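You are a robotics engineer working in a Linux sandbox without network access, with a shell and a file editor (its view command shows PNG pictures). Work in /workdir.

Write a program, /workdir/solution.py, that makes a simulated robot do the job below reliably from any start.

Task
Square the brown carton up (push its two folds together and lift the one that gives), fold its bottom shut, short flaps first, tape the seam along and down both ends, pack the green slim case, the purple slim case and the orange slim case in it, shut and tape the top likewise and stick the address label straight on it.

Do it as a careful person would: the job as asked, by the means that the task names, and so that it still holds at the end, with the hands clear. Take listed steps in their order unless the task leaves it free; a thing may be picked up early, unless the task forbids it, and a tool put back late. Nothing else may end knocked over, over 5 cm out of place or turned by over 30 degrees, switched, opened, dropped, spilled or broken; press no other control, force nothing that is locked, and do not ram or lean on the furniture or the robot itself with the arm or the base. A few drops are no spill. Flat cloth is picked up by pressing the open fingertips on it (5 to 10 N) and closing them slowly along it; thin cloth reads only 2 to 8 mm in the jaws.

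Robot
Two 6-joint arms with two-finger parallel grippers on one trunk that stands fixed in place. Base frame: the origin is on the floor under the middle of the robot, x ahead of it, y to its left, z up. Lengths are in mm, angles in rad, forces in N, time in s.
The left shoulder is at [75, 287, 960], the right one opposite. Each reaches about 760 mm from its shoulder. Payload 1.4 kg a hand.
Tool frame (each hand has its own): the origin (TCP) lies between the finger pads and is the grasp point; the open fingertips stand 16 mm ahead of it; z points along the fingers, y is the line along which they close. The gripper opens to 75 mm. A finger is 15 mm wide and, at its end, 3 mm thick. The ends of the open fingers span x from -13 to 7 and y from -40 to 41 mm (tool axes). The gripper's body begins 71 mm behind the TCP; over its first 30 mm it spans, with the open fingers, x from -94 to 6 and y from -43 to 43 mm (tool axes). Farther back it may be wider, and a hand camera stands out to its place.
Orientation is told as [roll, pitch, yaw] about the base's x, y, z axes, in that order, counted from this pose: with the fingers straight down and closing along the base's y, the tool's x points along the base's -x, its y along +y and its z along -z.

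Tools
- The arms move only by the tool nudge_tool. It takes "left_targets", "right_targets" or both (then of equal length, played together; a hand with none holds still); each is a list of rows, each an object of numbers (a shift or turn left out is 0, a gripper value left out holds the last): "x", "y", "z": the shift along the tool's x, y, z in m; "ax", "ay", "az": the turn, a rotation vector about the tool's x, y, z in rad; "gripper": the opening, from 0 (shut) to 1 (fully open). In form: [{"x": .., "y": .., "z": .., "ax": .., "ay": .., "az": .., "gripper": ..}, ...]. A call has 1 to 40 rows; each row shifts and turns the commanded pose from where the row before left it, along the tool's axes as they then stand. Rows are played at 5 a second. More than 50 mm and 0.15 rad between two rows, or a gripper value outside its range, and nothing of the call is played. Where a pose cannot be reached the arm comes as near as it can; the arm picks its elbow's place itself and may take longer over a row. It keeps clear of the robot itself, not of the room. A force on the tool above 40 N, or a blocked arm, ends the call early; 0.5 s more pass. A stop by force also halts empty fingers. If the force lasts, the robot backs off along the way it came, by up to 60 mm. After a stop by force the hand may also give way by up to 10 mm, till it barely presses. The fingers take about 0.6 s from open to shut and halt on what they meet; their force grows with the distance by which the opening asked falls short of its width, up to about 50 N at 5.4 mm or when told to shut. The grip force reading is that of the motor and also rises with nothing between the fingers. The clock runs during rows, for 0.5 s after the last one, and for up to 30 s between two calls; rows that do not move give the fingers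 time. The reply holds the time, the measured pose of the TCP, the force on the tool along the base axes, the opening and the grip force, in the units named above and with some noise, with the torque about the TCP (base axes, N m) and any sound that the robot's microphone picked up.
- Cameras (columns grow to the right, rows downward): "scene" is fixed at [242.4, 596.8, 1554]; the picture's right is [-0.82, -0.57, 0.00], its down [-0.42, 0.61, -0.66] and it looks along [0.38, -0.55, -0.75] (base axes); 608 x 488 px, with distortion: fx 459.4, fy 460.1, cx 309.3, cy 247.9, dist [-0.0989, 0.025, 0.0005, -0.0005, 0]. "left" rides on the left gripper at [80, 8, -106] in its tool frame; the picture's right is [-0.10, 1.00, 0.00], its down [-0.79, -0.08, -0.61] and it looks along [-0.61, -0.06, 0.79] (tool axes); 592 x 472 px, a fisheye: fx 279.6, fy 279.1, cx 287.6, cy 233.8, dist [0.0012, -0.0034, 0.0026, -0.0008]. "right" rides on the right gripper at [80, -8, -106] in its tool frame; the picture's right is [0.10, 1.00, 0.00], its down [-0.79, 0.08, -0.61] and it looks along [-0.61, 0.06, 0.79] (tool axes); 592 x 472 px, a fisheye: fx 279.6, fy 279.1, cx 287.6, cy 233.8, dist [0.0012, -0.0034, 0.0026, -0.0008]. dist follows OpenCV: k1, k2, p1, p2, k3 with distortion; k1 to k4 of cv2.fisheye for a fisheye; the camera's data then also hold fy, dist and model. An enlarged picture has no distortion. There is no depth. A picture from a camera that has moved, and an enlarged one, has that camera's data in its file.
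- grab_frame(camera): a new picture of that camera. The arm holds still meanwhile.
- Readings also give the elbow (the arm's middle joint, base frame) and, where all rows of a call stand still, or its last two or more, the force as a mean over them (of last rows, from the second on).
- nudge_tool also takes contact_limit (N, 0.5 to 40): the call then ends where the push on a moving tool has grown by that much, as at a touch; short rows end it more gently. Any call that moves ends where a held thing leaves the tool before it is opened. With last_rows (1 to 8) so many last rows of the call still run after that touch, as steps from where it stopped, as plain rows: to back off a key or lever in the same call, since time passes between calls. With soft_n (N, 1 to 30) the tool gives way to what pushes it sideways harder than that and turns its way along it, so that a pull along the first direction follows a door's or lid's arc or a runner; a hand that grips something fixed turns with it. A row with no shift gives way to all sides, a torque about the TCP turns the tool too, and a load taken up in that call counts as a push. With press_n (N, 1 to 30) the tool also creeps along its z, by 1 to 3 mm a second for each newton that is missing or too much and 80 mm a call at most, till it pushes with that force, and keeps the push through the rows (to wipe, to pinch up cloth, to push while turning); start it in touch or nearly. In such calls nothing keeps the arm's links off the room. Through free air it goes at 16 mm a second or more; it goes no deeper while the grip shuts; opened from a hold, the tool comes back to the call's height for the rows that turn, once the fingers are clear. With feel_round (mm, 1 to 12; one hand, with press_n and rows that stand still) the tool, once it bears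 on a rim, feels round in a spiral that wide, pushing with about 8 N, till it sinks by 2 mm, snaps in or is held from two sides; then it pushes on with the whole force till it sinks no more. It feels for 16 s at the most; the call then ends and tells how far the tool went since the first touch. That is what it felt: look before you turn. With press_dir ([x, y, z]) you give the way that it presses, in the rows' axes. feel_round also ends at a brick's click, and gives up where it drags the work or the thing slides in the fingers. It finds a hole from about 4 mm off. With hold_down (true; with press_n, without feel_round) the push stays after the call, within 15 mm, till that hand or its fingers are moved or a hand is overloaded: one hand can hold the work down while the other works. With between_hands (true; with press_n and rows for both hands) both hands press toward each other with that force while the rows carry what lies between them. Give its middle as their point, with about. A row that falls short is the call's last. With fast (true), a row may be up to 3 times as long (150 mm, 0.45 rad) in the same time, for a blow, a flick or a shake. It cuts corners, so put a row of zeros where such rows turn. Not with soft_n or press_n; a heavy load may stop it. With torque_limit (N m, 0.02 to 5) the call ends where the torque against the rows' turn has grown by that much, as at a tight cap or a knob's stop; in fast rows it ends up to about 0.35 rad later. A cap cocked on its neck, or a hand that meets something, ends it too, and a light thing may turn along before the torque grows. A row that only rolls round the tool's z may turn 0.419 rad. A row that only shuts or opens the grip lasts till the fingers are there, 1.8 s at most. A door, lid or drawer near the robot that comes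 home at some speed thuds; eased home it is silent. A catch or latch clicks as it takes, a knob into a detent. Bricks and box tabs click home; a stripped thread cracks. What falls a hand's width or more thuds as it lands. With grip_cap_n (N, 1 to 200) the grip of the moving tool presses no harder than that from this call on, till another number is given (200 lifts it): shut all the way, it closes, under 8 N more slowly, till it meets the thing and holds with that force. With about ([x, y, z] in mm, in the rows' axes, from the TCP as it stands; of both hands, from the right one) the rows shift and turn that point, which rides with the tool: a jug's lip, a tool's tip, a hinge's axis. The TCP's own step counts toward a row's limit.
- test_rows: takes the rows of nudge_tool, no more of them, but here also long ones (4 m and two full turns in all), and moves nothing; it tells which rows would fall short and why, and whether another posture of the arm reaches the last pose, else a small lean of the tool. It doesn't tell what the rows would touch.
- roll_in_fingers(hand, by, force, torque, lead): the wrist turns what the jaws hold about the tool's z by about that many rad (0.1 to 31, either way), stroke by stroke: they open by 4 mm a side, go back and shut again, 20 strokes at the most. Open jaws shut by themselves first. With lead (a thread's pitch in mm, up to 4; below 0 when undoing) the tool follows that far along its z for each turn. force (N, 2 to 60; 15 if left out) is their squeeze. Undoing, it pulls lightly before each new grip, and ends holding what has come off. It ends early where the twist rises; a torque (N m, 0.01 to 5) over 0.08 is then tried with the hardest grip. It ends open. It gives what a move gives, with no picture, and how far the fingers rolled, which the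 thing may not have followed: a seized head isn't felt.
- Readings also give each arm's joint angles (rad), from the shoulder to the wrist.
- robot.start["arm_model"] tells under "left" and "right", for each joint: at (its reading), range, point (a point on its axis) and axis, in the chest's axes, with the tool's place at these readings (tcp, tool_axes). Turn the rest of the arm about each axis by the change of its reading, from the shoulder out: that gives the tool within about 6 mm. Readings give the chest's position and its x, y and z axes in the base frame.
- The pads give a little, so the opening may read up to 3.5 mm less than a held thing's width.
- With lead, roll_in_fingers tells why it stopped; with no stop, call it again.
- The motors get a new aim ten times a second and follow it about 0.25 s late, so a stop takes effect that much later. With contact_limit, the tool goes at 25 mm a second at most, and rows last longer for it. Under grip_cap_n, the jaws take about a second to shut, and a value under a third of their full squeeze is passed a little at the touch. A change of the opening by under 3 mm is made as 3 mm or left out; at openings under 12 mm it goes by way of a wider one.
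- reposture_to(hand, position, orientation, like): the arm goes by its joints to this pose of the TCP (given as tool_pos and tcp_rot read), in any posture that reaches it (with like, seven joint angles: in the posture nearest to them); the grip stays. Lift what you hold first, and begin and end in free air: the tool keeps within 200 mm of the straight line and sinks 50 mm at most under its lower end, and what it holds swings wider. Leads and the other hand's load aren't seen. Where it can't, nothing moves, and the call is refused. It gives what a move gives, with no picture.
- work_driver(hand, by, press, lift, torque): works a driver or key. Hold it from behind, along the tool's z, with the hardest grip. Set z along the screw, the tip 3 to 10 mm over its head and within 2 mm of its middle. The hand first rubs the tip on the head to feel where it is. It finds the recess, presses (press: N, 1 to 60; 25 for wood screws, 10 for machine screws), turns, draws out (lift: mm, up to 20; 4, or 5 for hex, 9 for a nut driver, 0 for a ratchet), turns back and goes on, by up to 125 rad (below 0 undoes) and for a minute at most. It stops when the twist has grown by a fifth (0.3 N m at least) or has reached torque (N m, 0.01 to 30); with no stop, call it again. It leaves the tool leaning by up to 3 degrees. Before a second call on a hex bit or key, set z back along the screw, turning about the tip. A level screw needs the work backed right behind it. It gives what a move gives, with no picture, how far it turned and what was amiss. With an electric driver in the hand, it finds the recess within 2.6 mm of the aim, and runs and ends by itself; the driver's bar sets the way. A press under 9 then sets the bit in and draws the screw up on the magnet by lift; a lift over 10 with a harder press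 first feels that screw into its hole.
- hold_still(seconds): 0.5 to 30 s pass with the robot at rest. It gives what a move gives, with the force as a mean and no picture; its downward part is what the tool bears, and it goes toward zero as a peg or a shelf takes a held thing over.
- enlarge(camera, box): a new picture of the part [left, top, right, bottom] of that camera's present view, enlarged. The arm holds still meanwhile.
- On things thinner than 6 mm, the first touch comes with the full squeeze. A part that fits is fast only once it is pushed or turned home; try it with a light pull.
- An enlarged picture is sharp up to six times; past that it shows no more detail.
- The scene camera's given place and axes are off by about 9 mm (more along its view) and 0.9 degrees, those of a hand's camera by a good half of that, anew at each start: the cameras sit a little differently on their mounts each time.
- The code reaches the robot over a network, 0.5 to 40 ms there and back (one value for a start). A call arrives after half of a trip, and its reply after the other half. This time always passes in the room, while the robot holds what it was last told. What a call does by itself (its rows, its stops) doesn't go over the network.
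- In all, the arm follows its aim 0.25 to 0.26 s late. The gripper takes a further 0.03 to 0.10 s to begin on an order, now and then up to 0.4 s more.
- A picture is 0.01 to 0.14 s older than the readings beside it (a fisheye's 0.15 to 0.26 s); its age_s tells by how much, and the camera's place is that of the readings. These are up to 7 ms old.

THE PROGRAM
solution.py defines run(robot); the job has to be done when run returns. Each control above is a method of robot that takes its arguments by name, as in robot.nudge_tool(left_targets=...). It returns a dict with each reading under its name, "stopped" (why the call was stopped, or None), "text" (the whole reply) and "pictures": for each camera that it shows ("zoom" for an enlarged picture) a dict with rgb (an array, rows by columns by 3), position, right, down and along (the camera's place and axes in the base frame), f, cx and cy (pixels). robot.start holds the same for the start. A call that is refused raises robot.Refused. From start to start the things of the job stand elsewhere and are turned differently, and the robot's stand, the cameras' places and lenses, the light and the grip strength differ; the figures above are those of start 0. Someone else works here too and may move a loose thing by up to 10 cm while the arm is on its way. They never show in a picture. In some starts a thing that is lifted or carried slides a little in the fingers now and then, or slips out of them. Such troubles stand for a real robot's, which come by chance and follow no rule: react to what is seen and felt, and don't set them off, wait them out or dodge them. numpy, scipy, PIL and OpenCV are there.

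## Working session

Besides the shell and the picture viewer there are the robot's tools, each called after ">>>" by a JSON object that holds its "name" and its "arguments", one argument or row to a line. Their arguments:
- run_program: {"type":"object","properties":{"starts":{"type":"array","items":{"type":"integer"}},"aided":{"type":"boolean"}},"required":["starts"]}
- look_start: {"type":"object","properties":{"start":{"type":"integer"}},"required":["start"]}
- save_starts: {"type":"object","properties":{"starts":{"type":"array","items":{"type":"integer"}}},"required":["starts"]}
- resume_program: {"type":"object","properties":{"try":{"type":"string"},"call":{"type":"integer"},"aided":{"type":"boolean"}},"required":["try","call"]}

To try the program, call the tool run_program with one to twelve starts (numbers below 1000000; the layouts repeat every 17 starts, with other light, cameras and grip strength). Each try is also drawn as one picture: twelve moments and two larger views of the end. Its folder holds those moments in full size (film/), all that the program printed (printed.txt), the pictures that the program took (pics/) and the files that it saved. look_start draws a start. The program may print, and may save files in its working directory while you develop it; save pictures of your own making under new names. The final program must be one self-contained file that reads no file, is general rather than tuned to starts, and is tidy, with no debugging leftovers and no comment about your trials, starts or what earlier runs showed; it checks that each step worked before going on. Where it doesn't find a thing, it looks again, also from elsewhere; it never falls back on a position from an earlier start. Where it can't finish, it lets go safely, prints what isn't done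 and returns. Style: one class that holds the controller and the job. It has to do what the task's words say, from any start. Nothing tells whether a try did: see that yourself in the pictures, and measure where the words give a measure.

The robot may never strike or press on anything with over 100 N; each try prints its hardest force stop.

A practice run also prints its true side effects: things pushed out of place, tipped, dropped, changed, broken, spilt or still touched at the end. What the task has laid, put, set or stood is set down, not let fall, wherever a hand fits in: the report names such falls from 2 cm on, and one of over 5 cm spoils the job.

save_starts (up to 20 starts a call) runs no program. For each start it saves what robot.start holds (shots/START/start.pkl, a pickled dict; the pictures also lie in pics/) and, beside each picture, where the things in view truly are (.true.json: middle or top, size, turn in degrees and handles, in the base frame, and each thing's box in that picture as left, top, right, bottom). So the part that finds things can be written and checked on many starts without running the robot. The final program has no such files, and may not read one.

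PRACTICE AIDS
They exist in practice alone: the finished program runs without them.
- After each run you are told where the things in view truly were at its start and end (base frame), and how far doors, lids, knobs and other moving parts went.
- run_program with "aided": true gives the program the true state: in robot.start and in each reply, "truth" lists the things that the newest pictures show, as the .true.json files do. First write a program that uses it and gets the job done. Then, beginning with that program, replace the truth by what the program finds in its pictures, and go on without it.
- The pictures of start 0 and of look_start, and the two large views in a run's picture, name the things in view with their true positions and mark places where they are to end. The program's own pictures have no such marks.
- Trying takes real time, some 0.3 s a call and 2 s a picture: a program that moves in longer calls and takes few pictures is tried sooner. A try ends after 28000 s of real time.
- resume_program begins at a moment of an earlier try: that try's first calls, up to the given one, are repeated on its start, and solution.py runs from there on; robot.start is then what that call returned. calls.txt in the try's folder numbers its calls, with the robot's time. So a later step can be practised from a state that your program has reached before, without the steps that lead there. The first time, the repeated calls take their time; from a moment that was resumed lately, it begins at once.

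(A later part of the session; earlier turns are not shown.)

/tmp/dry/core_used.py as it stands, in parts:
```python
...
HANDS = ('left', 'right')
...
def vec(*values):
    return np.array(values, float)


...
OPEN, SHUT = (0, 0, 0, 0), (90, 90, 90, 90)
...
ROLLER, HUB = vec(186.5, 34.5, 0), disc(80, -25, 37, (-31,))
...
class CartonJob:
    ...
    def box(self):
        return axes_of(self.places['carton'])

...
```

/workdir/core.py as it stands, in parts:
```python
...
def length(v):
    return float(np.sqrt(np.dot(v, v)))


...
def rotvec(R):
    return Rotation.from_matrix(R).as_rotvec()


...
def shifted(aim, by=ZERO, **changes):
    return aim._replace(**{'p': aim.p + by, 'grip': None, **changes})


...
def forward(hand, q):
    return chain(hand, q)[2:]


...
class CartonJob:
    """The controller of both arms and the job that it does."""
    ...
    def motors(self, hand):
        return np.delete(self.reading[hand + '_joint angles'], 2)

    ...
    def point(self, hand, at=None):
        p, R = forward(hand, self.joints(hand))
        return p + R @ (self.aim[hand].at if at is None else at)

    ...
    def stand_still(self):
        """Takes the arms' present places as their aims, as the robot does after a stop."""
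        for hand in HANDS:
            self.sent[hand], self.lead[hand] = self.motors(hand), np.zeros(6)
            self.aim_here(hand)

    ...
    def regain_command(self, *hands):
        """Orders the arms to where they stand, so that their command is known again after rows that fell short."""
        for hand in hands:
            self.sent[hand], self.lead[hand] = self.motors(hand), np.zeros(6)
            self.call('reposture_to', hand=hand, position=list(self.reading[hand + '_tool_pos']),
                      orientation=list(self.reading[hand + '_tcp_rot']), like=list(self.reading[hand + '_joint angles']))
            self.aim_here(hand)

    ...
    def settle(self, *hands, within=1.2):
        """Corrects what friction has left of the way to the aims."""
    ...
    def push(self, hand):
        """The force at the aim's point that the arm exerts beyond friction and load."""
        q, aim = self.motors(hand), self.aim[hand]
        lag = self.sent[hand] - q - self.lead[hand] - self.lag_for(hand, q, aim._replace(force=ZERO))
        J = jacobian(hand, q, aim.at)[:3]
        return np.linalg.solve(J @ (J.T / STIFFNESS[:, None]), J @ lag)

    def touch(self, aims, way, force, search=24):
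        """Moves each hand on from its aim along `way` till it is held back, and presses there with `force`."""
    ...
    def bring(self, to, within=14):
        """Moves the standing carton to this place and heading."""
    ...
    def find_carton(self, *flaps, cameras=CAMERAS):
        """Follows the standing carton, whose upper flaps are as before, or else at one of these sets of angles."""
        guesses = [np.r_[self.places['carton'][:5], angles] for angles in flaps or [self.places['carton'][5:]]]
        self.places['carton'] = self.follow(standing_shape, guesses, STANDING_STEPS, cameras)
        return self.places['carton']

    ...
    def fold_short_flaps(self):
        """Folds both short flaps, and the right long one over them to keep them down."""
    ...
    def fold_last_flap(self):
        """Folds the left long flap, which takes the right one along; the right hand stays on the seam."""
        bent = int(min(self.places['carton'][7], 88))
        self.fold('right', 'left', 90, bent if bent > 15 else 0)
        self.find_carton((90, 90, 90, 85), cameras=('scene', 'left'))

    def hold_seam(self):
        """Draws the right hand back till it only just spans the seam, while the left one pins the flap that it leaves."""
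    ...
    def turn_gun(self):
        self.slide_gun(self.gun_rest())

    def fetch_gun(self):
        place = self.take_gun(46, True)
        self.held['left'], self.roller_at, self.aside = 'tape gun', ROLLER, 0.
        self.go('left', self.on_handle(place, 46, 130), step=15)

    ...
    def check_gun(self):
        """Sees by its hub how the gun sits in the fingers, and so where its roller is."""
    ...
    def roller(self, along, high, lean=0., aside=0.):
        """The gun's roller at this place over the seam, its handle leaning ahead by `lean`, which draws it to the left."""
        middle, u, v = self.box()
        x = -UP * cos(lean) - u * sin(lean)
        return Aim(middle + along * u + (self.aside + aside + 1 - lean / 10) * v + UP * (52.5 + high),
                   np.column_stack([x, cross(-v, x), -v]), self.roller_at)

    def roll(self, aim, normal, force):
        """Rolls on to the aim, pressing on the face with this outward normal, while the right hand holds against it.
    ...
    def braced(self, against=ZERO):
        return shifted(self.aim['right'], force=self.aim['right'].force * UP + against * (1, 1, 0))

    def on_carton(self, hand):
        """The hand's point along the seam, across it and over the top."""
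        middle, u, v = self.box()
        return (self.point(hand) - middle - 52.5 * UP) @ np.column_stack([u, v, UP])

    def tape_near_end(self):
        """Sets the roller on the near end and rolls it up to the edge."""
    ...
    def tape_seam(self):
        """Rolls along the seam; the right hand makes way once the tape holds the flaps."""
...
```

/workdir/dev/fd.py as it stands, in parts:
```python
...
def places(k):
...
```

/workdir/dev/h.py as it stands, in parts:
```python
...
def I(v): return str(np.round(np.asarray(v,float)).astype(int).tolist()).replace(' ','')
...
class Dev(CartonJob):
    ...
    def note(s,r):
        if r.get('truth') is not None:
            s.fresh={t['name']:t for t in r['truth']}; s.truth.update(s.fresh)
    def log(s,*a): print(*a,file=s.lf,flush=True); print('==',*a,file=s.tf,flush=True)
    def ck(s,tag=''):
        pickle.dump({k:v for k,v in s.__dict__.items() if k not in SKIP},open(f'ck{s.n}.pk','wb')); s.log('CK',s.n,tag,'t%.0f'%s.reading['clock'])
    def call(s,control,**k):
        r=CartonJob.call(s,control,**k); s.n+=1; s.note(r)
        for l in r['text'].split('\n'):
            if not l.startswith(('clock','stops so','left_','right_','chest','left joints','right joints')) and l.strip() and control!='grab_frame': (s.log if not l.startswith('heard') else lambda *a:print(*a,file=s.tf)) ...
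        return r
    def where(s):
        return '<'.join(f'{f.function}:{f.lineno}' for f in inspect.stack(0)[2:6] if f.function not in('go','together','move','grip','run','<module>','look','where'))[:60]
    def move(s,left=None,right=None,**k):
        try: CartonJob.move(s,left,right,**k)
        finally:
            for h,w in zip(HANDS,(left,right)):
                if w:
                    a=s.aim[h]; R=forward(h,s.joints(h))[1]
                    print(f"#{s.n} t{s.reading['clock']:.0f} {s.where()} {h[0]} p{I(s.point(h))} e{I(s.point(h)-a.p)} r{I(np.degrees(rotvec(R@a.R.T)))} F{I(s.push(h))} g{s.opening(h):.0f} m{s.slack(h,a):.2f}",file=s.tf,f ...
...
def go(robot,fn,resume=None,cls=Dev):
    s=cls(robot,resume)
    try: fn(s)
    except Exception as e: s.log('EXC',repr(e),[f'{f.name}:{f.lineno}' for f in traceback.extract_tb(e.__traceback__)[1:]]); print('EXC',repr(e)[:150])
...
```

```bash
cd /workdir; python3 - <<'E'
s=open('dev/h.py').read()
s=s.replace("""        r=CartonJob.call(s,control,**k); s.n+=1; s.note(r)
""","""        r=CartonJob.call(s,control,**k); s.n+=1; s.note(r)
        if control=='nudge_tool' and s.held['left']:
            o=[]
            for h in HANDS:
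                (p,R),(p2,R2)=forward(h,s.sent[h]),forward(h,s.motors(h)); o+=[I(p-p2),'%.0f %.2f'%(length(p-p2),length(rotvec(R@R2.T))),'F',s.reading[h+'_force'],'%.1f'%length(vec(*s.reading[h+'_force']))]
            print('      lag',s.n,len(k.get('left_targets',[])),*o,'STOP' if r['stopped'] else '',file=s.tf)
""")
open('dev/h.py','w').write(s)
s=open('dev/T').read().replace('grep -v "settle:"','grep -v "settle:\\|^      lag"'); open('dev/T','w').write(s)
E
cat > solution.py <<'E'
import sys; sys.path.insert(0,'/workdir/dev')
from h import *
def run(robot):
    def ex(s):
        s.turn_gun(); s.find_carton(OPEN); s.bring(s.work); s.fold_short_flaps(); s.bring(s.work); s.fold_last_flap(); s.hold_seam(); s.fetch_gun()
        s.tape_near_end(); s.tape_seam()
    go(robot,ex,('106_start50',148))
E
grep -n "carton is not\|^follow#\(1[5-9]\|2\)" runs/106_start50/trace.txt | head -5; grep -n "tape_near\|tape_seam" runs/106_start45/trace.txt | head -3; dev/T 106_start45 298 312;  dev/T 106_start38 822 836
```

```text
141:follow#173 standing_shape [488,68,872,9,0,0,0,12,3] q [0.95, 0.96, 0.96, 0.96] l [0.01, 0.02, 0.02, 0.02] TRUE [490,50,876,5] B l0 r0 f-1 b-1 sq87 T l0 r1 f-0 b1
142:follow#176 standing_shape [488,68,872,9,0,0,0,11,2] q [0.95] l [0.0] TRUE [490,50,876,5] B l0 r0 f-1 b-1 sq87 T l0 r1 f-0 b1
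143:follow#179 standing_shape [488,68,872,9,0,0,0,11,3] q [0.95] l [0.0] TRUE [490,50,876,5] B l0 r0 f-1 b-1 sq87 T l0 r1 f-0 b1
146:follow#183 standing_shape [485,68,872,9,0,0,0,2,-2] q [0.99] l [0.02] TRUE [490,50,876,5] B l0 r0 f-1 b-1 sq87 T l0 r1 f-0 b1
172:follow#200 standing_shape [432,66,872,26,0,0,0,4,4] q [0.95] l [0.02] TRUE [434,51,876,23] B l0 r0 f-1 b-1 sq89 T l0 r1 f0 b1
263:#304 t477 tape_near_end:1369<g:138<seal:1462 l p[387,391,888] e[0,0,0] r[0,0,0] F[0,-1,-4] g0 m0.46
264:== ERR #304 the arms were stopped: stopped in row 1 (left hand): the held thing left the tool; the commanded pose is now the measured one ['tape_near_end:1369', 'go:717', 'move:31', 'move:693'] TRUE [392,70,876,26] B l90 r90 f88 b83 sq90 T l0 r1 f2 b1
329:#388 t593 tape_near_end:1369<g:138<seal:1462 l p[231,94,989] e[-8,0,-10] r[2,2,-1] F[0,1,2] g22 m0.35
#299 take_gun l p[382,389,801] e[-3,0,1] r[0,0,0] F[0,0,-1] g60 m0.53
#301 take_gun l p[384,388,764] e[0,-1,-1] r[0,0,0] F[0,0,0] g60 m0.53
#302 take_gun l p[385,389,764] e[1,-1,-1] r[0,0,0] F[0,0,0] g22 m0.53
#303 fetch_gun l p[384,389,897] e[-1,0,2] r[0,1,-1] F[0,0,-1] g18 m0.48
==   #304>> stopped in row 1 (left hand): the held thing left the tool; the commanded pose is now the measured one
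#304 tape_near_end l p[387,391,888] e[0,0,0] r[0,0,0] F[0,-1,-4] g0 m0.46
== ERR #304 the arms were stopped: stopped in row 1 (left hand): the held thing left the tool; the commanded pose is now the measured one ['tape_near_
#306 let_go l p[386,392,888] e[0,1,0] r[0,0,0] F[0,0,0] g12 m0.46
#306 let_go r p[377,91,944] e[2,2,8] r[1,0,0] F[0,0,-1] g12 m0.34
#307 retreat r p[377,90,1040] e[0,-2,0] r[-1,-1,-1] F[0,1,0] g12 m0.09
#308 retreat l p[384,392,1042] e[-2,0,2] r[2,-7,-1] F[0,0,-1] g12 m-0.15
#309 park l p[172,462,1005] e[0,-2,3] r[1,-1,0] F[1,2,-3] g0 m0.24
#311 park r p[261,-257,1029] e[-4,0,7] r[-2,-1,-1] F[3,1,-6] g0 m0.35
== CK 312 let_go TRUE [388,68,876,26] B l88 r87 f52 b49 sq90 T l0 r1 f2 b1 t493
spot tape gun [506,320,743,121] d[-8,-13,-1] q0.67
spot tape gun [506,319,743,122] d[-7,-14,0] q0.67
#822 roll l p[504,104,789] e[2,-1,8] r[-1,0,0] F[-4,-3,1] g22 m0.15
#822 roll r p[278,7,840] e[-4,-3,0] r[-1,0,0] F[4,2,-6] g64 m0.42
    roll [127,-11,-54] [-5,-1,1] [-119,-1,-3] [] T[126,-3,-51] tilt-0
-- tape_far_end None
#824 leave_far_end l p[550,125,874] e[4,-3,1] r[0,0,0] F[-1,2,1] g22 m0.20
#824 leave_far_end r p[279,9,840] e[-3,-2,0] r[-1,0,0] F[0,0,-6] g64 m0.42
#825 lift_off r p[305,-48,919] e[0,-3,-2] r[-1,0,0] F[0,0,1] g64 m0.34
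#826 park r p[266,-256,1024] e[0,1,2] r[0,-1,1] F[0,0,-2] g0 m0.34
#828 leave_far_end l p[267,117,906] e[-1,-1,-7] r[0,0,-1] F[-3,5,5] g22 m0.19
#829 lay_gun_down l p[391,378,930] e[0,-3,-3] r[0,0,0] F[0,0,1] g22 m0.34
==   #830>> stopped in row 11 (left hand): the held thing left the tool; the commanded pose is now the measured one
#830 lay_gun_down l p[393,389,779] e[0,0,0] r[0,0,0] F[0,-1,-4] g0 m0.49
== ERR #830 the arms were stopped: stopped in row 11 (left hand): the held thing left the tool; the commanded pose is now the measured one ['lay_gun_d
#832 let_go l p[395,388,780] e[0,-1,2] r[0,0,0] F[0,0,-1] g12 m0.49
#832 let_go r p[273,-252,1010] e[0,-1,0] r[0,0,-1] F[0,0,0] g12 m0.35
#833 retreat r p[274,-252,1036] e[1,0,-3] r[0,0,-1] F[-1,0,2] g12 m0.25
#834 retreat l p[395,390,1041] e[0,1,3] r[1,-6,0] F[0,0,-1] g12 m-0.14
#835 park l p[172,463,1005] e[0,-1,3] r[0,-1,0] F[1,1,-2] g0 m0.24
```

>>> {"name": "resume_program", "arguments": {
  "try": "106_start50",
  "call": 148,
  "aided": true
}}

```text
start 50: the program ran to its end; ended at 496 s after 169 calls; force stops 0; side effects: parcel front bottom is still touched; parcel gun is still touched; parcel back bottom is still touched; parcel gun does not stay where it was left; picture: runs/107_start50/film.png
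truly, at the start (base frame, mm): brown carton middle [485.0, 185.0, 742.0], turned -90.0 degrees; green slim case middle [367.0, -225.0, 759.0], turned -90.0 degrees; brown carton inside top [440.0, 185.0, 828.0], turned -90.0 degrees; purple slim case middle [451.0, -225.0, 759.0], turned -90.0 degrees; orange slim case middle [535.0, -225.0, 759.0], turned -90.0 degrees; address label middle [655.0, -230.0, 815.0], turned -90.0 degrees; brown carton back bottom flap middle [391.0, 15.0, 752.0], turned to 0.0 degrees (shut 90.0, open 0.0); brown carton right bottom flap middle [395.0, -10.0, 745.0], turned to -0.0 degrees (shut 90.0, open 0.0); brown carton front bottom flap middle [391.0, 185.0, 742.0], turned to 0.0 degrees (shut 90.0, open 0.0); brown carton left bottom flap middle [395.0, 210.0, 749.0], turned to 0.0 degrees (shut 90.0, open 0.0); brown carton right wall middle [485.0, -10.0, 745.0], turned to 2.0 degrees (shut 90.0, open 0.0); brown carton back wall middle [485.0, 15.0, 752.0], turned to 178.0 degrees (shut 90.0, open 0.0); brown carton left wall middle [485.0, 210.0, 749.0], turned to 2.0 degrees (shut 90.0, open 0.0); brown carton back top flap middle [579.0, 15.0, 752.0], turned to 0.0 degrees (shut 90.0, open 0.0); label feeder middle [681.0, -230.0, 777.0], turned -90.0 degrees; brown carton front top flap middle [579.0, 185.0, 742.0], turned to 0.0 degrees (shut 90.0, open 0.0)
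truly, at the end (base frame, mm): brown carton middle [413.0, 123.0, 876.0], turned -158.0 degrees; green slim case middle [367.0, -225.0, 759.0], turned -90.0 degrees; brown carton inside top [445.0, 42.0, 921.0], turned -158.0 degrees; purple slim case middle [451.0, -225.0, 759.0], turned -90.0 degrees; address label middle [655.0, -230.0, 815.0], turned -90.0 degrees; brown carton front bottom flap middle [429.0, 83.0, 928.0], turned to 88.8 degrees (shut 90.0, open 0.0); brown carton back bottom flap middle [466.0, 3.0, 932.0], turned to 83.9 degrees (shut 90.0, open 0.0); red tape gun middle [281.0, -20.0, 1000.0], turned 135.0 degrees; brown carton left bottom flap middle [511.0, 68.0, 923.0], turned to 89.6 degrees (shut 90.0, open 0.0); brown carton right bottom flap middle [383.0, 18.0, 923.0], turned to 89.7 degrees (shut 90.0, open 0.0); brown carton back wall middle [482.0, -37.0, 876.0], turned to 88.7 degrees (shut 90.0, open 0.0); brown carton left wall middle [551.0, 85.0, 876.0], turned to 91.3 degrees (shut 90.0, open 0.0); brown carton right wall middle [344.0, 1.0, 876.0], turned to 91.3 degrees (shut 90.0, open 0.0); brown carton front top flap middle [413.0, 122.0, 783.0], turned to 1.5 degrees (shut 90.0, open 0.0); brown carton left top flap middle [551.0, 85.0, 787.0], turned to 0.0 degrees (shut 90.0, open 0.0); brown carton right top flap middle [344.0, 1.0, 787.0], turned to 1.2 degrees (shut 90.0, open 0.0)
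truly, parts that move: brown carton back bottom flap turns from 90 (shut) to 0 (open) degrees: 0 at the start, -6 to 90.3 on the way, 83.9 at the end; brown carton right bottom flap turns from 90 (shut) to 0 (open) degrees: -0 at the start, -0.4 to 125.1 on the way, 89.7 at the end; brown carton front bottom flap turns from 90 (shut) to 0 (open) degrees: 0 at the start, -5.9 to 90.3 on the way, 88.8 at the end; brown carton left bottom flap turns from 90 (shut) to 0 (open) degrees: 0 at the start, -0.7 to 116.1 on the way, 89.6 at the end; brown carton right wall turns from 90 (shut) to 0 (open) degrees: 2 at the start, 2 to 135 on the way, 91.3 at the end; brown carton back wall turns from 90 (shut) to 0 (open) degrees: 178 at the start, 45 to 178 on the way, 88.7 at the end; brown carton left wall turns from 90 (shut) to 0 (open) degrees: 2 at the start, 2 to 135 on the way, 91.3 at the end; brown carton back top flap turns from 90 (shut) to 0 (open) degrees: 0 at the start, -1.4 to 7.1 on the way, 1.2 at the end
EXC RuntimeError('the arms were stopped: stopped in row 4 (left hand): the arm was blocked; the commanded pose is now the measured one')
```

```bash
cd /workdir; tail -32 runs/107*/trace.txt | sed -E 's/ t[0-9]+ ([a-z_]+):[0-9]+[^ ]* / \1 /' | cut -c1-170
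```

```text
-- hold_seam None
spot tape gun [456,334,734,99] d[-9,22,2] q0.79
#300 come_to l p[452,374,867] e[4,-5,-4] r[0,-1,0] F[-1,1,1] g60 m0.52
spot tape gun [453,331,742,99] d[-12,19,2] q0.74
#304 take_gun l p[446,374,795] e[0,-2,0] r[0,0,0] F[0,0,0] g60 m0.54
#305 take_gun l p[446,374,761] e[0,-2,0] r[0,0,0] F[0,0,0] g60 m0.54
#306 take_gun l p[446,373,761] e[0,-3,0] r[0,0,0] F[0,1,0] g22 m0.54
      lag 307 11 [3,8,28] 29 0.08 F [0.6, 0.3, -6.6] 6.6 [-8,-25,-57] 63 0.21 F [1.4, 0.1, 10.2] 10.3 
#307 fetch_gun l p[447,375,888] e[2,-1,-3] r[0,1,0] F[-1,0,1] g22 m0.46
      lag 308 22 [-6,-2,34] 34 0.11 F [-0.8, 1.4, -6.0] 6.2 [-8,-25,-57] 63 0.21 F [1.9, 1.2, 10.2] 10.4 
#308 tape_near_end l p[292,109,987] e[-5,3,-8] r[1,2,0] F[0,0,1] g22 m0.37
    gun [-0.5  0.   2.6] q0.99
      lag 310 11 [0,-1,54] 54 0.17 F [-0.1, -2.4, -5.5] 6.0 [-8,-25,-57] 63 0.21 F [1.2, 0.4, 11.8] 11.9 
#310 tape_near_end l p[304,-4,867] e[-6,6,-5] r[1,1,0] F[3,-5,-4] g22 m0.40
      lag 311 3 [-1,1,49] 49 0.14 F [-1.4, -0.2, -5.6] 5.8 [-8,-25,-57] 63 0.21 F [1.5, 1.3, 9.6] 9.8 
#311 settle l p[309,-10,873] e[-1,0,1] r[0,0,0] F[1,-1,-1] g22 m0.40
      lag 312 5 [1,-1,52] 52 0.14 F [-0.7, -1.2, -7.8] 7.9 [-8,-25,-57] 63 0.21 F [2.0, 1.6, 10.4] 10.7 
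#312 touch l p[327,1,868] e[-3,1,-4] r[0,0,0] F[0,0,0] g22 m0.42
      lag 313 3 [1,-1,54] 54 0.15 F [-1.3, -1.1, -8.6] 8.8 [-8,-25,-57] 63 0.21 F [1.7, 1.5, 10.0] 10.3 
#313 touch l p[330,5,866] e[-4,3,-6] r[0,0,0] F[0,0,0] g22 m0.42
      lag 314 3 [1,-1,51] 51 0.15 F [-0.8, -1.7, -7.5] 7.7 [-8,-25,-57] 63 0.21 F [1.3, 0.4, 10.4] 10.5 
#314 touch l p[335,7,869] e[-4,3,-3] r[0,1,0] F[2,-3,-2] g22 m0.43
      lag 315 3 [3,-1,53] 53 0.15 F [-1.4, -1.1, -7.9] 8.1 [-8,-25,-57] 63 0.21 F [1.3, 0.8, 9.7] 9.8 
#315 touch l p[334,8,866] e[-10,2,-6] r[0,1,-1] F[2,-2,-2] g22 m0.43
      lag 316 3 [13,6,59] 61 0.22 F [0.3, -0.4, -7.9] 7.9 [-8,-25,-57] 63 0.21 F [2.1, 0.7, 11.1] 11.3 
#316 touch l p[333,6,870] e[-4,3,-2] r[0,1,0] F[5,-2,-2] g22 m0.43
      lag 317 4 [30,19,91] 97 0.40 F [-1.0, -0.1, -1.4] 1.7 [-38,-36,-62] 81 0.32 F [2.0, 0.5, 3.0] 3.6 STOP
==   #317>> stopped in row 4 (left hand): the arm was blocked; the commanded pose is now the measured one
#317 roll l p[312,-20,1046] e[0,0,0] r[0,0,0] F[0,0,-3] g22 m0.42
#317 roll r p[437,90,927] e[0,0,0] r[0,0,0] F[0,0,0] g0 m0.25
== ERR #317 the arms were stopped: stopped in row 4 (left hand): the arm was blocked; the commanded pose is now the measured one ['tape_near_end:1375', 'lay:1348', '_ro:1
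== EXC RuntimeError('the arms were stopped: stopped in row 4 (left hand): the arm was blocked; the commanded pose is now the measured one') ['ex:6', 'g:143', 'tape_near_e
```

```bash
cd /workdir; cat > solution.py <<'E'
import sys; sys.path.insert(0,'/workdir/dev')
from h import *
def run(robot):
    def ex(s):
        s.held['left']='tape gun'; s.roller_at=ROLLER+(-7,0,2.8); s.places['carton']=vec(391,50,876.5,21,0,90,90,90,85)
        s.places['carton'][2]=s.table+136.5
        s.regain_command('left'); s.stand_still()
        oc=s.call
        def call(c,**k):
            t=s.reading['clock']; r=oc(c,**k)
            if c=='nudge_tool':
                p,R=forward('left',s.sent['left']); q=s.motors('left'); p2,R2=forward('left',q)
                s.log('err',I(p-p2),'%.0f'%length(p-p2),'%.3f'%length(rotvec(R@R2.T)),'F%.1f'%length(vec(*s.reading['left_force'])),'rows',len(k.get('left_targets',[])),'dt%.1f'%(s.reading['clock']-t),'miss',I(s.point('left')-s.aim['left'].p),'STOP' if r['stopped'] else '')
            return r
        s.call=call
        def tr(*a,both=False,**k):
            try: s.move(a,shifted(s.aim['right']) if both else None,**k); return True
            except RuntimeError as e:
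                s.log(e); s.regain_command('left'); return False
        for k in (dict(),dict(soft_n=30),dict(soft_n=30,both=True),dict(torque_limit=5),dict(soft_n=30,fast=False,rest=0),dict(contact_limit=40,last_rows=1),dict(grip_cap_n=200)):
            s.log('>>>',k)
            s.from_below=CartonJob.from_below; tr(s.roller(-160,40)); s.from_below=lambda a:[a]
            tr(s.roller(-160,15),**k) and tr(s.roller(-160,-10),**k) and tr(s.roller(-190,-10),**k) and tr(s.roller(-160,40),**k)
        del s.from_below
    go(robot,ex,('103_start12',379))
E
```

```text
(no output)
```

>>> {"name": "resume_program", "arguments": {
  "try": "103_start12",
  "call": 379
}}

```text
start 12: the program ran to its end; ended at 619 s after 36 calls; force stops 0; side effects: none; picture: runs/108_start12/film.png
truly, at the start (base frame, mm): brown carton middle [471.0, 208.0, 742.0], turned -73.0 degrees; green slim case middle [318.0, -255.0, 759.0], turned 87.0 degrees; brown carton inside top [428.0, 195.0, 828.0], turned -73.0 degrees; purple slim case middle [437.0, -316.0, 759.0], turned -121.0 degrees; orange slim case middle [492.0, -133.0, 759.0], turned 26.0 degrees; address label middle [651.0, -179.0, 815.0], turned -50.0 degrees; brown carton front bottom flap middle [381.0, 181.0, 742.0], turned to 0.0 degrees (shut 90.0, open 0.0); brown carton left bottom flap middle [378.0, 206.0, 749.0], turned to 0.0 degrees (shut 90.0, open 0.0); brown carton back bottom flap middle [431.0, 18.0, 752.0], turned to 0.0 degrees (shut 90.0, open 0.0); brown carton right bottom flap middle [442.0, -5.0, 745.0], turned to -0.0 degrees (shut 90.0, open 0.0); brown carton left wall middle [464.0, 232.0, 749.0], turned to 2.0 degrees (shut 90.0, open 0.0); brown carton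 back wall middle [520.0, 45.0, 752.0], turned to 178.0 degrees (shut 90.0, open 0.0); brown carton left top flap middle [550.0, 258.0, 749.0], turned to 0.0 degrees (shut 90.0, open 0.0); brown carton front top flap middle [561.0, 235.0, 742.0], turned to 0.0 degrees (shut 90.0, open 0.0); brown carton back top flap middle [610.0, 73.0, 752.0], turned to 0.0 degrees (shut 90.0, open 0.0); label feeder middle [671.0, -162.0, 777.0], turned -50.0 degrees
truly, at the end (base frame, mm): brown carton middle [474.0, 178.0, 876.0], turned -178.0 degrees; green slim case middle [318.0, -255.0, 759.0], turned 87.0 degrees; purple slim case middle [437.0, -316.0, 759.0], turned -121.0 degrees; orange slim case middle [492.0, -133.0, 759.0], turned 26.0 degrees; address label middle [651.0, -179.0, 815.0], turned -50.0 degrees; brown carton right bottom flap middle [408.0, 89.0, 925.0], turned to 87.4 degrees (shut 90.0, open 0.0); brown carton back bottom flap middle [478.0, 37.0, 956.0], turned to 48.7 degrees (shut 90.0, open 0.0); brown carton right wall middle [364.0, 87.0, 876.0], turned to 89.6 degrees (shut 90.0, open 0.0); brown carton back wall middle [479.0, 4.0, 876.0], turned to 90.4 degrees (shut 90.0, open 0.0); brown carton front bottom flap middle [475.0, 144.0, 953.0], turned to 52.6 degrees (shut 90.0, open 0.0); brown carton back top flap middle [479.0, 5.0, 783.0], turned to 1.3 degrees (shut 90.0, open 0.0); brown carton left bottom flap middle [545.0, 94.0, 925.0], turned to 87.7 degrees (shut 90.0, open 0.0); brown carton right top flap middle [365.0, 87.0, 787.0], turned to 1.1 degrees (shut 90.0, open 0.0)
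truly, parts that move: brown carton front bottom flap turns from 90 (shut) to 0 (open) degrees: 0 at the start, 0 to 90.3 on the way, 52.6 at the end; brown carton left bottom flap turns from 90 (shut) to 0 (open) degrees: 0 at the start, 0 to 90 on the way, 87.7 at the end; brown carton back bottom flap turns from 90 (shut) to 0 (open) degrees: 0 at the start, 0 to 85.6 on the way, 48.7 at the end; brown carton right bottom flap turns from 90 (shut) to 0 (open) degrees: -0 at the start, -0 to 90 on the way, 87.4 at the end; brown carton left wall turns from 90 (shut) to 0 (open) degrees: 2 at the start, 2 to 89.6 on the way, 89.6 at the end; brown carton back wall turns from 90 (shut) to 0 (open) degrees: 178 at the start, 90.4 to 178 on the way, 90.4 at the end; brown carton left top flap turns from 90 (shut) to 0 (open) degrees: 0 at the start, 0 to 0 on the way, 0 at the end; brown carton front top flap turns from 90 (shut) to 0 (open) degrees: 0 at the start, 0 to 2.7 on the way, 1.5 at the end
```

```bash
cd /workdir; cut -c1-190 runs/108*/log.txt
```

```text
>>> {}
err [-1,-1,13] 13 0.038 F4.0 rows 21 dt4.8 miss [9,-14,27] 
err [-2,2,3] 4 0.029 F4.3 rows 2 dt0.9 miss [11,-19,44] 
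err [0,-1,-2] 2 0.021 F2.2 rows 2 dt0.9 miss [10,-20,35] 
err [3,2,-12] 12 0.033 F4.0 rows 3 dt1.2 miss [4,-27,51] 
err [2,0,3] 3 0.018 F4.8 rows 4 dt1.3 miss [8,-23,39] 
>>> {'soft_n': 30}
err [2,0,4] 4 0.015 F2.8 rows 3 dt1.1 miss [8,-22,38] 
err [-1,3,1] 3 0.024 F4.7 rows 2 dt1.0 miss [10,-21,46] 
err [1,0,-1] 1 0.014 F2.2 rows 2 dt0.9 miss [10,-22,35] 
err [1,1,-12] 12 0.035 F3.2 rows 3 dt1.1 miss [8,-26,51] 
err [1,-1,3] 3 0.016 F4.1 rows 4 dt1.4 miss [10,-22,39] 
>>> {'soft_n': 30, 'both': True}
err [2,0,4] 4 0.012 F2.8 rows 3 dt1.1 miss [9,-22,38] 
err [0,3,4] 5 0.032 F3.6 rows 2 dt0.9 miss [8,-19,43] 
err [1,0,-1] 2 0.016 F3.5 rows 2 dt1.0 miss [9,-22,34] 
err [1,1,-10] 10 0.022 F4.1 rows 3 dt1.1 miss [8,-24,48] 
err [2,0,4] 5 0.015 F4.8 rows 4 dt1.3 miss [8,-22,37] 
>>> {'torque_limit': 5}
err [2,0,5] 5 0.012 F3.9 rows 3 dt1.2 miss [9,-21,37] 
err [1,3,3] 5 0.031 F3.8 rows 2 dt0.9 miss [8,-20,43] 
err [3,-1,1] 3 0.020 F2.2 rows 2 dt0.9 miss [7,-20,32] 
err [1,2,-9] 9 0.026 F3.5 rows 3 dt1.2 miss [7,-25,48] 
err [2,-1,5] 5 0.015 F4.9 rows 4 dt1.3 miss [9,-22,37] 
>>> {'soft_n': 30, 'fast': False, 'rest': 0}
err [2,-1,4] 5 0.013 F5.3 rows 3 dt1.1 miss [8,-21,38] 
err [-1,3,7] 8 0.048 F3.4 rows 1 dt0.8 miss [7,-16,38] 
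err [1,1,0] 1 0.016 F2.7 rows 1 dt0.9 miss [9,-22,33] 
err [4,1,-13] 14 0.044 F3.5 rows 2 dt0.9 miss [5,-28,53] 
err [0,-2,0] 2 0.029 F4.8 rows 3 dt1.2 miss [13,-23,43] 
>>> {'contact_limit': 40, 'last_rows': 1}
err [2,-1,4] 5 0.011 F4.0 rows 3 dt1.1 miss [9,-21,37] 
err [1,2,0] 2 0.017 F3.8 rows 2 dt1.6 miss [10,-21,48] 
err [2,-3,-7] 8 0.011 F2.2 rows 2 dt2.3 miss [10,-22,41] 
err [-1,0,-10] 10 0.026 F4.0 rows 3 dt2.0 miss [10,-24,49] 
err [2,-1,3] 3 0.012 F5.5 rows 4 dt3.4 miss [9,-21,39] 
>>> {'grip_cap_n': 200}
err [2,-1,2] 3 0.012 F3.8 rows 3 dt1.1 miss [9,-22,40] 
err [0,3,3] 4 0.031 F3.9 rows 2 dt0.9 miss [8,-20,43] 
err [1,-1,-1] 2 0.019 F2.7 rows 2 dt0.9 miss [9,-20,34] 
err [1,0,-12] 12 0.034 F2.8 rows 3 dt1.2 miss [9,-25,51] 
err [1,-1,3] 3 0.015 F4.8 rows 4 dt1.3 miss [10,-22,40] 
```

```bash
cd /workdir; python3 - <<'E'
s=open('solution.py').read()
s=s.replace("""        s.held['left']='tape gun'; s.roller_at=ROLLER+(-7,0,2.8); s.places['carton']=vec(391,50,876.5,21,0,90,90,90,85)
        s.places['carton'][2]=s.table+136.5
        s.regain_command('left'); s.stand_still()
""","""        s.turn_gun(); s.fetch_gun(); s.places['carton']=vec(391,50,s.table+136.5,21,0,90,90,90,85)
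        s.go('left',s.roller(-110,100,aside=190),by_joints=True); s.go('left',s.roller(-160,100,aside=70))
""").replace("('103_start12',379)","('106_start50',148)")
open('solution.py','w').write(s)
E
```

```text
(no output)
```

>>> {"name": "resume_program", "arguments": {
  "try": "106_start50",
  "call": 148
}}

```text
start 50: the program ran to its end; ended at 369 s after 79 calls; force stops 0; side effects: parcel gun is still touched; picture: runs/109_start50/film.png
truly, at the start (base frame, mm): brown carton middle [485.0, 185.0, 742.0], turned -90.0 degrees; green slim case middle [367.0, -225.0, 759.0], turned -90.0 degrees; brown carton inside top [440.0, 185.0, 828.0], turned -90.0 degrees; purple slim case middle [451.0, -225.0, 759.0], turned -90.0 degrees; orange slim case middle [535.0, -225.0, 759.0], turned -90.0 degrees; address label middle [655.0, -230.0, 815.0], turned -90.0 degrees; brown carton back bottom flap middle [391.0, 15.0, 752.0], turned to 0.0 degrees (shut 90.0, open 0.0); brown carton right bottom flap middle [395.0, -10.0, 745.0], turned to -0.0 degrees (shut 90.0, open 0.0); brown carton front bottom flap middle [391.0, 185.0, 742.0], turned to 0.0 degrees (shut 90.0, open 0.0); brown carton left bottom flap middle [395.0, 210.0, 749.0], turned to 0.0 degrees (shut 90.0, open 0.0); brown carton right wall middle [485.0, -10.0, 745.0], turned to 2.0 degrees (shut 90.0, open 0.0); brown carton back wall middle [485.0, 15.0, 752.0], turned to 178.0 degrees (shut 90.0, open 0.0); brown carton left wall middle [485.0, 210.0, 749.0], turned to 2.0 degrees (shut 90.0, open 0.0); brown carton back top flap middle [579.0, 15.0, 752.0], turned to 0.0 degrees (shut 90.0, open 0.0); label feeder middle [681.0, -230.0, 777.0], turned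 -90.0 degrees; brown carton front top flap middle [579.0, 185.0, 742.0], turned to 0.0 degrees (shut 90.0, open 0.0)
truly, at the end (base frame, mm): brown carton middle [482.0, 136.0, 876.0], turned -171.0 degrees; green slim case middle [367.0, -225.0, 759.0], turned -90.0 degrees; brown carton inside top [495.0, 50.0, 921.0], turned -171.0 degrees; purple slim case middle [451.0, -225.0, 759.0], turned -90.0 degrees; orange slim case middle [535.0, -225.0, 759.0], turned -90.0 degrees; address label middle [655.0, -230.0, 815.0], turned -90.0 degrees; red tape gun middle [182.0, -30.0, 1099.0], turned 97.0 degrees; brown carton right bottom flap middle [380.0, 33.0, 966.0], turned to 0.3 degrees (shut 90.0, open 0.0); brown carton right wall middle [380.0, 33.0, 876.0], turned to 86.6 degrees (shut 90.0, open 0.0); brown carton back bottom flap middle [498.0, -38.0, 970.0], turned to -1.4 degrees (shut 90.0, open 0.0); brown carton front bottom flap middle [482.0, 136.0, 970.0], turned to -0.6 degrees (shut 90.0, open 0.0); brown carton back wall middle [498.0, -37.0, 876.0], turned to 93.4 degrees (shut 90.0, open 0.0); brown carton right top flap middle [381.0, 33.0, 787.0], turned to 1.2 degrees (shut 90.0, open 0.0); brown carton back top flap middle [498.0, -37.0, 783.0], turned to 0.9 degrees (shut 90.0, open 0.0); brown carton left bottom flap middle [601.0, 66.0, 966.0], turned to 0.2 degrees (shut 90.0, open 0.0)
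truly, parts that move: brown carton back bottom flap turns from 90 (shut) to 0 (open) degrees: 0 at the start, -1.4 to 0 on the way, -1.4 at the end; brown carton right bottom flap turns from 90 (shut) to 0 (open) degrees: -0 at the start, -0 to 0.3 on the way, 0.3 at the end; brown carton front bottom flap turns from 90 (shut) to 0 (open) degrees: 0 at the start, -0.6 to 0 on the way, -0.6 at the end; brown carton left bottom flap turns from 90 (shut) to 0 (open) degrees: 0 at the start, 0 to 0.2 on the way, 0.2 at the end; brown carton right wall turns from 90 (shut) to 0 (open) degrees: 2 at the start, 2 to 86.6 on the way, 86.6 at the end; brown carton back wall turns from 90 (shut) to 0 (open) degrees: 178 at the start, 93.4 to 178 on the way, 93.4 at the end; brown carton left wall turns from 90 (shut) to 0 (open) degrees: 2 at the start, 2 to 86.6 on the way, 86.6 at the end; brown carton back top flap turns from 90 (shut) to 0 (open) degrees: 0 at the start, 0 to 0.9 on the way, 0.9 at the end
```

```bash
cd /workdir; cut -c1-150 runs/109*/log.txt | grep -v "^the arms were\|>> stopped"
```

```text
>>> {}
err [-3,-1,49] 49 0.154 F5.8 rows 6 dt1.7 miss [-3,9,-13] 
err [-4,4,48] 48 0.168 F3.5 rows 2 dt1.0 miss [-2,6,-7] 
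err [-2,-1,42] 42 0.151 F1.9 rows 2 dt0.9 miss [-2,6,-13] 
err [-4,2,29] 30 0.108 F4.4 rows 3 dt1.1 miss [2,0,5] 
err [-2,1,43] 43 0.124 F8.3 rows 4 dt1.4 miss [-2,0,-6] 
>>> {'soft_n': 30}
err [-1,1,44] 44 0.131 F7.4 rows 3 dt1.1 miss [-3,2,-8] 
err [-3,5,44] 45 0.171 F3.5 rows 2 dt0.9 miss [-5,5,-4] 
err [0,-1,39] 39 0.150 F1.9 rows 2 dt1.0 miss [-6,6,-11] 
err [-2,3,29] 30 0.114 F4.8 rows 3 dt1.1 miss [-1,0,4] 
err [-2,1,42] 42 0.122 F8.4 rows 4 dt1.3 miss [-2,-1,-6] 
>>> {'soft_n': 30, 'both': True}
err [-1,1,45] 45 0.133 F8.1 rows 3 dt1.2 miss [-4,2,-8] 
err [-2,4,45] 46 0.170 F3.9 rows 2 dt0.9 miss [-6,6,-5] 
err [0,-1,41] 41 0.151 F2.8 rows 2 dt0.9 miss [-6,6,-13] 
err [-1,3,30] 30 0.112 F4.1 rows 3 dt1.2 miss [-1,0,4] 
err [-1,1,43] 43 0.126 F8.2 rows 4 dt1.3 miss [-3,1,-6] 
>>> {'torque_limit': 5}
err [-1,1,44] 44 0.129 F7.8 rows 3 dt1.1 miss [-3,1,-7] 
err [-2,6,44] 44 0.168 F4.7 rows 2 dt1.1 miss [-5,4,-3] 
err [0,-1,40] 40 0.149 F2.8 rows 2 dt0.9 miss [-6,6,-12] 
err [-2,2,29] 29 0.110 F3.8 rows 3 dt1.1 miss [0,0,5] 
err [-3,1,44] 44 0.124 F9.6 rows 4 dt1.3 miss [-1,1,-8] 
>>> {'soft_n': 30, 'fast': False, 'rest': 0}
err [-2,1,46] 46 0.133 F7.6 rows 3 dt1.2 miss [-2,3,-9] 
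err [-4,5,51] 51 0.184 F3.6 rows 1 dt0.7 miss [-5,7,-10] 
err [-1,-1,42] 42 0.160 F3.6 rows 1 dt0.7 miss [-6,8,-14] 
err [0,5,31] 31 0.117 F4.0 rows 2 dt1.0 miss [-3,-2,3] 
err [-5,1,39] 40 0.106 F8.7 rows 3 dt1.1 miss [4,-3,-2] 
>>> {'contact_limit': 40, 'last_rows': 1}
err [-3,1,46] 46 0.131 F8.8 rows 3 dt1.1 miss [-2,2,-9] 
err [-4,6,44] 44 0.159 F4.3 rows 2 dt1.6 miss [-3,2,-2] 
err [-1,0,39] 39 0.136 F3.0 rows 2 dt2.3 miss [-3,2,-11] 
err [-3,3,34] 34 0.117 F5.6 rows 3 dt2.0 miss [-1,1,0] 
err [-2,1,45] 45 0.130 F8.3 rows 4 dt3.4 miss [-4,2,-9] 
>>> {'grip_cap_n': 200}
err [-2,1,47] 47 0.134 F10.0 rows 3 dt1.1 miss [-3,3,-10] 
err [-5,4,47] 48 0.171 F3.2 rows 2 dt1.0 miss [-2,6,-6] 
err [-1,-3,40] 40 0.147 F1.7 rows 2 dt0.9 miss [-4,8,-12] 
err [-1,2,32] 32 0.117 F3.5 rows 3 dt1.1 miss [-2,2,2] 
err [2,3,45] 45 0.130 F9.0 rows 4 dt1.5 miss [-6,0,-9] 
```

```bash
cd /workdir; cat > solution.py <<'E'
import sys; sys.path.insert(0,'/workdir/dev')
from h import *
def run(robot):
    def ex(s):
        s.turn_gun(); s.find_carton(OPEN); s.bring(s.work); s.fold_short_flaps(); s.bring(s.work); s.fold_last_flap(); s.hold_seam(); s.fetch_gun()
        u=s.box()[1]; seat=s.aim['right']
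        s.go('left', s.roller(-110, 70, aside=110), by_joints=True); s.check_gun()
        s.go('left', s.roller(-155, 40, aside=70), s.roller(-155, -20), s.roller(-150, -53)); s.ck()
        oc=s.call; opt={}
        def call(c,**k):
            t=s.reading['clock']; r=oc(c,**k,**(opt if c=='nudge_tool' else {}))
            if c=='nudge_tool' and s.verb:
                p,R=forward('left',s.sent['left']); q=s.motors('left'); p2,R2=forward('left',q)
                s.log('err',I(p-p2),'%.0f'%length(p-p2),'%.3f'%length(rotvec(R@R2.T)),I(s.reading['left_force']),'F%.1f'%length(vec(*s.reading['left_force'])),'rows',len(k.get('left_targets',[])),'dt%.1f'%(s.reading['clock']-t),'at',I(s.on_carton('left')),I(s.push('left')),'STOP' if r['stopped'] else '')
            return r
        s.call=call
        for k,f,dz in ((dict(soft_n=30),7,0),(dict(),4,0),(dict(),5.5,0),(dict(),7,0),(dict(),9,0),(dict(soft_n=30),7,0),(dict(torque_limit=5),7,0),(dict(),7,-3),(dict(),7,0)):
            s.verb=0; s.log('>>>',k,f,dz)
            try:
                s.go('left',s.roller(-150,-53)); s.settle('left',within=2.5); s.touch({'left': s.roller(-132, -53)}, u, 3, 34)
                s.verb=1; opt.update(k)
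                for h in (-53,-35,-16):
                    s.roll(s.roller(-125,h),-u,f)
                opt.clear(); s.verb=0
                s.roll(s.roller(-125,-16),-u,1)
                s.move(s.roller(-150,-16),s.braced())
            except RuntimeError as e:
                opt.clear(); s.verb=0; s.log(str(e)[:60]); s.regain_command('left'); s.go('right',shifted(seat,p=s.point('right',seat.at)))
                s.go('left',s.roller(-150,-30))
    go(robot,ex,('106_start50',148))
E
```

```text
(no output)
```

>>> {"name": "resume_program", "arguments": {
  "try": "106_start50",
  "call": 148
}}

```text
start 50: the program ran to its end; ended at 622 s after 269 calls; force stops 0; side effects: parcel front bottom is still touched; parcel gun is still touched; parcel back bottom is still touched; picture: runs/110_start50/film.png
truly, at the start (base frame, mm): brown carton middle [485.0, 185.0, 742.0], turned -90.0 degrees; green slim case middle [367.0, -225.0, 759.0], turned -90.0 degrees; brown carton inside top [440.0, 185.0, 828.0], turned -90.0 degrees; purple slim case middle [451.0, -225.0, 759.0], turned -90.0 degrees; orange slim case middle [535.0, -225.0, 759.0], turned -90.0 degrees; address label middle [655.0, -230.0, 815.0], turned -90.0 degrees; brown carton back bottom flap middle [391.0, 15.0, 752.0], turned to 0.0 degrees (shut 90.0, open 0.0); brown carton right bottom flap middle [395.0, -10.0, 745.0], turned to -0.0 degrees (shut 90.0, open 0.0); brown carton front bottom flap middle [391.0, 185.0, 742.0], turned to 0.0 degrees (shut 90.0, open 0.0); brown carton left bottom flap middle [395.0, 210.0, 749.0], turned to 0.0 degrees (shut 90.0, open 0.0); brown carton right wall middle [485.0, -10.0, 745.0], turned to 2.0 degrees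 (shut 90.0, open 0.0); brown carton back wall middle [485.0, 15.0, 752.0], turned to 178.0 degrees (shut 90.0, open 0.0); brown carton left wall middle [485.0, 210.0, 749.0], turned to 2.0 degrees (shut 90.0, open 0.0); brown carton back top flap middle [579.0, 15.0, 752.0], turned to 0.0 degrees (shut 90.0, open 0.0); label feeder middle [681.0, -230.0, 777.0], turned -90.0 degrees; brown carton front top flap middle [579.0, 185.0, 742.0], turned to 0.0 degrees (shut 90.0, open 0.0)
truly, at the end (base frame, mm): brown carton middle [408.0, 126.0, 876.0], turned -158.0 degrees; green slim case middle [367.0, -225.0, 759.0], turned -90.0 degrees; brown carton inside top [441.0, 46.0, 921.0], turned -158.0 degrees; purple slim case middle [451.0, -225.0, 759.0], turned -90.0 degrees; address label middle [655.0, -230.0, 815.0], turned -90.0 degrees; brown carton front bottom flap middle [424.0, 86.0, 927.0], turned to 90.3 degrees (shut 90.0, open 0.0); red tape gun middle [247.0, -21.0, 1037.0], turned -44.0 degrees; brown carton back bottom flap middle [458.0, 5.0, 931.0], turned to 84.6 degrees (shut 90.0, open 0.0); brown carton left bottom flap middle [504.0, 72.0, 923.0], turned to 90.0 degrees (shut 90.0, open 0.0); brown carton right bottom flap middle [377.0, 20.0, 923.0], turned to 90.0 degrees (shut 90.0, open 0.0); brown carton left wall middle [544.0, 88.0, 876.0], turned to 90.1 degrees (shut 90.0, open 0.0); brown carton back wall middle [474.0, -34.0, 876.0], turned to 89.9 degrees (shut 90.0, open 0.0); brown carton right wall middle [337.0, 3.0, 876.0], turned to 90.1 degrees (shut 90.0, open 0.0); brown carton front top flap middle [408.0, 125.0, 783.0], turned to 1.6 degrees (shut 90.0, open 0.0); brown carton left top flap middle [544.0, 88.0, 787.0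], turned to 0.0 degrees (shut 90.0, open 0.0); brown carton right top flap middle [338.0, 4.0, 787.0], turned to 1.1 degrees (shut 90.0, open 0.0)
truly, parts that move: brown carton back bottom flap turns from 90 (shut) to 0 (open) degrees: 0 at the start, -5.8 to 90.3 on the way, 84.6 at the end; brown carton right bottom flap turns from 90 (shut) to 0 (open) degrees: -0 at the start, -0.9 to 125.5 on the way, 90 at the end; brown carton front bottom flap turns from 90 (shut) to 0 (open) degrees: 0 at the start, -5.9 to 90.3 on the way, 90.3 at the end; brown carton left bottom flap turns from 90 (shut) to 0 (open) degrees: 0 at the start, -1 to 117.4 on the way, 90 at the end; brown carton right wall turns from 90 (shut) to 0 (open) degrees: 2 at the start, 2 to 90.1 on the way, 90.1 at the end; brown carton back wall turns from 90 (shut) to 0 (open) degrees: 178 at the start, 89.9 to 178 on the way, 89.9 at the end; brown carton left wall turns from 90 (shut) to 0 (open) degrees: 2 at the start, 2 to 90.1 on the way, 90.1 at the end; brown carton back top flap turns from 90 (shut) to 0 (open) degrees: 0 at the start, -1.1 to 7.6 on the way, 1 at the end
```

```bash
cd /workdir; cut -c1-150 runs/110*/log.txt | grep -v "^the arms were\|>> stopped"
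```

```text
CK 313  t490
>>> {'soft_n': 30} 7 0
err [30,19,87] 93 0.398 [-1,0,-2] F1.7 rows 4 dt1.9 at [-137,14,-69] [9,-1,-2] STOP
>>> {} 4 0
err [18,12,64] 68 0.275 [0,-2,-6] F6.5 rows 3 dt1.2 at [-126,1,-52] [5,0,-1] 
err [16,10,66] 69 0.256 [-2,0,-9] F9.1 rows 4 dt1.3 at [-125,0,-35] [4,1,0] 
err [15,13,65] 68 0.261 [-4,-3,-9] F9.8 rows 4 dt1.3 at [-125,0,-14] [4,0,0] 
>>> {} 5.5 0
err [23,15,72] 77 0.301 [-5,-4,-9] F11.1 rows 4 dt1.4 at [-125,3,-56] [6,1,0] 
err [25,17,92] 97 0.372 [-1,0,-2] F2.6 rows 4 dt1.8 at [-136,13,-54] [6,1,2] STOP
>>> {} 7 0
err [29,19,82] 89 0.359 [-6,-5,-9] F12.2 rows 4 dt1.3 at [-127,4,-60] [7,1,0] 
err [31,22,91] 99 0.403 [0,0,-2] F2.2 rows 4 dt1.9 at [-137,8,-43] [9,-1,-1] STOP
>>> {} 9 0
err [39,28,101] 112 0.462 [-1,-1,-2] F2.5 rows 4 dt1.8 at [-136,14,-74] [9,3,2] STOP
>>> {'soft_n': 30} 7 0
err [32,20,83] 91 0.385 [0,0,-2] F1.9 rows 4 dt1.8 at [-137,11,-67] [8,0,-1] STOP
>>> {'torque_limit': 5} 7 0
err [33,23,88] 97 0.420 [-1,1,-1] F1.2 rows 4 dt1.8 at [-138,11,-70] [7,3,2] STOP
>>> {} 7 -3
err [29,20,82] 89 0.362 [-7,-4,-10] F12.8 rows 4 dt1.4 at [-126,6,-62] [6,2,1] 
err [31,24,95] 103 0.421 [-1,-1,-2] F2.5 rows 4 dt1.9 at [-137,9,-47] [7,2,2] STOP
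>>> {} 7 0
err [35,22,89] 99 0.421 [0,0,-2] F1.9 rows 4 dt1.8 at [-138,14,-68] [9,-1,-1] STOP
```

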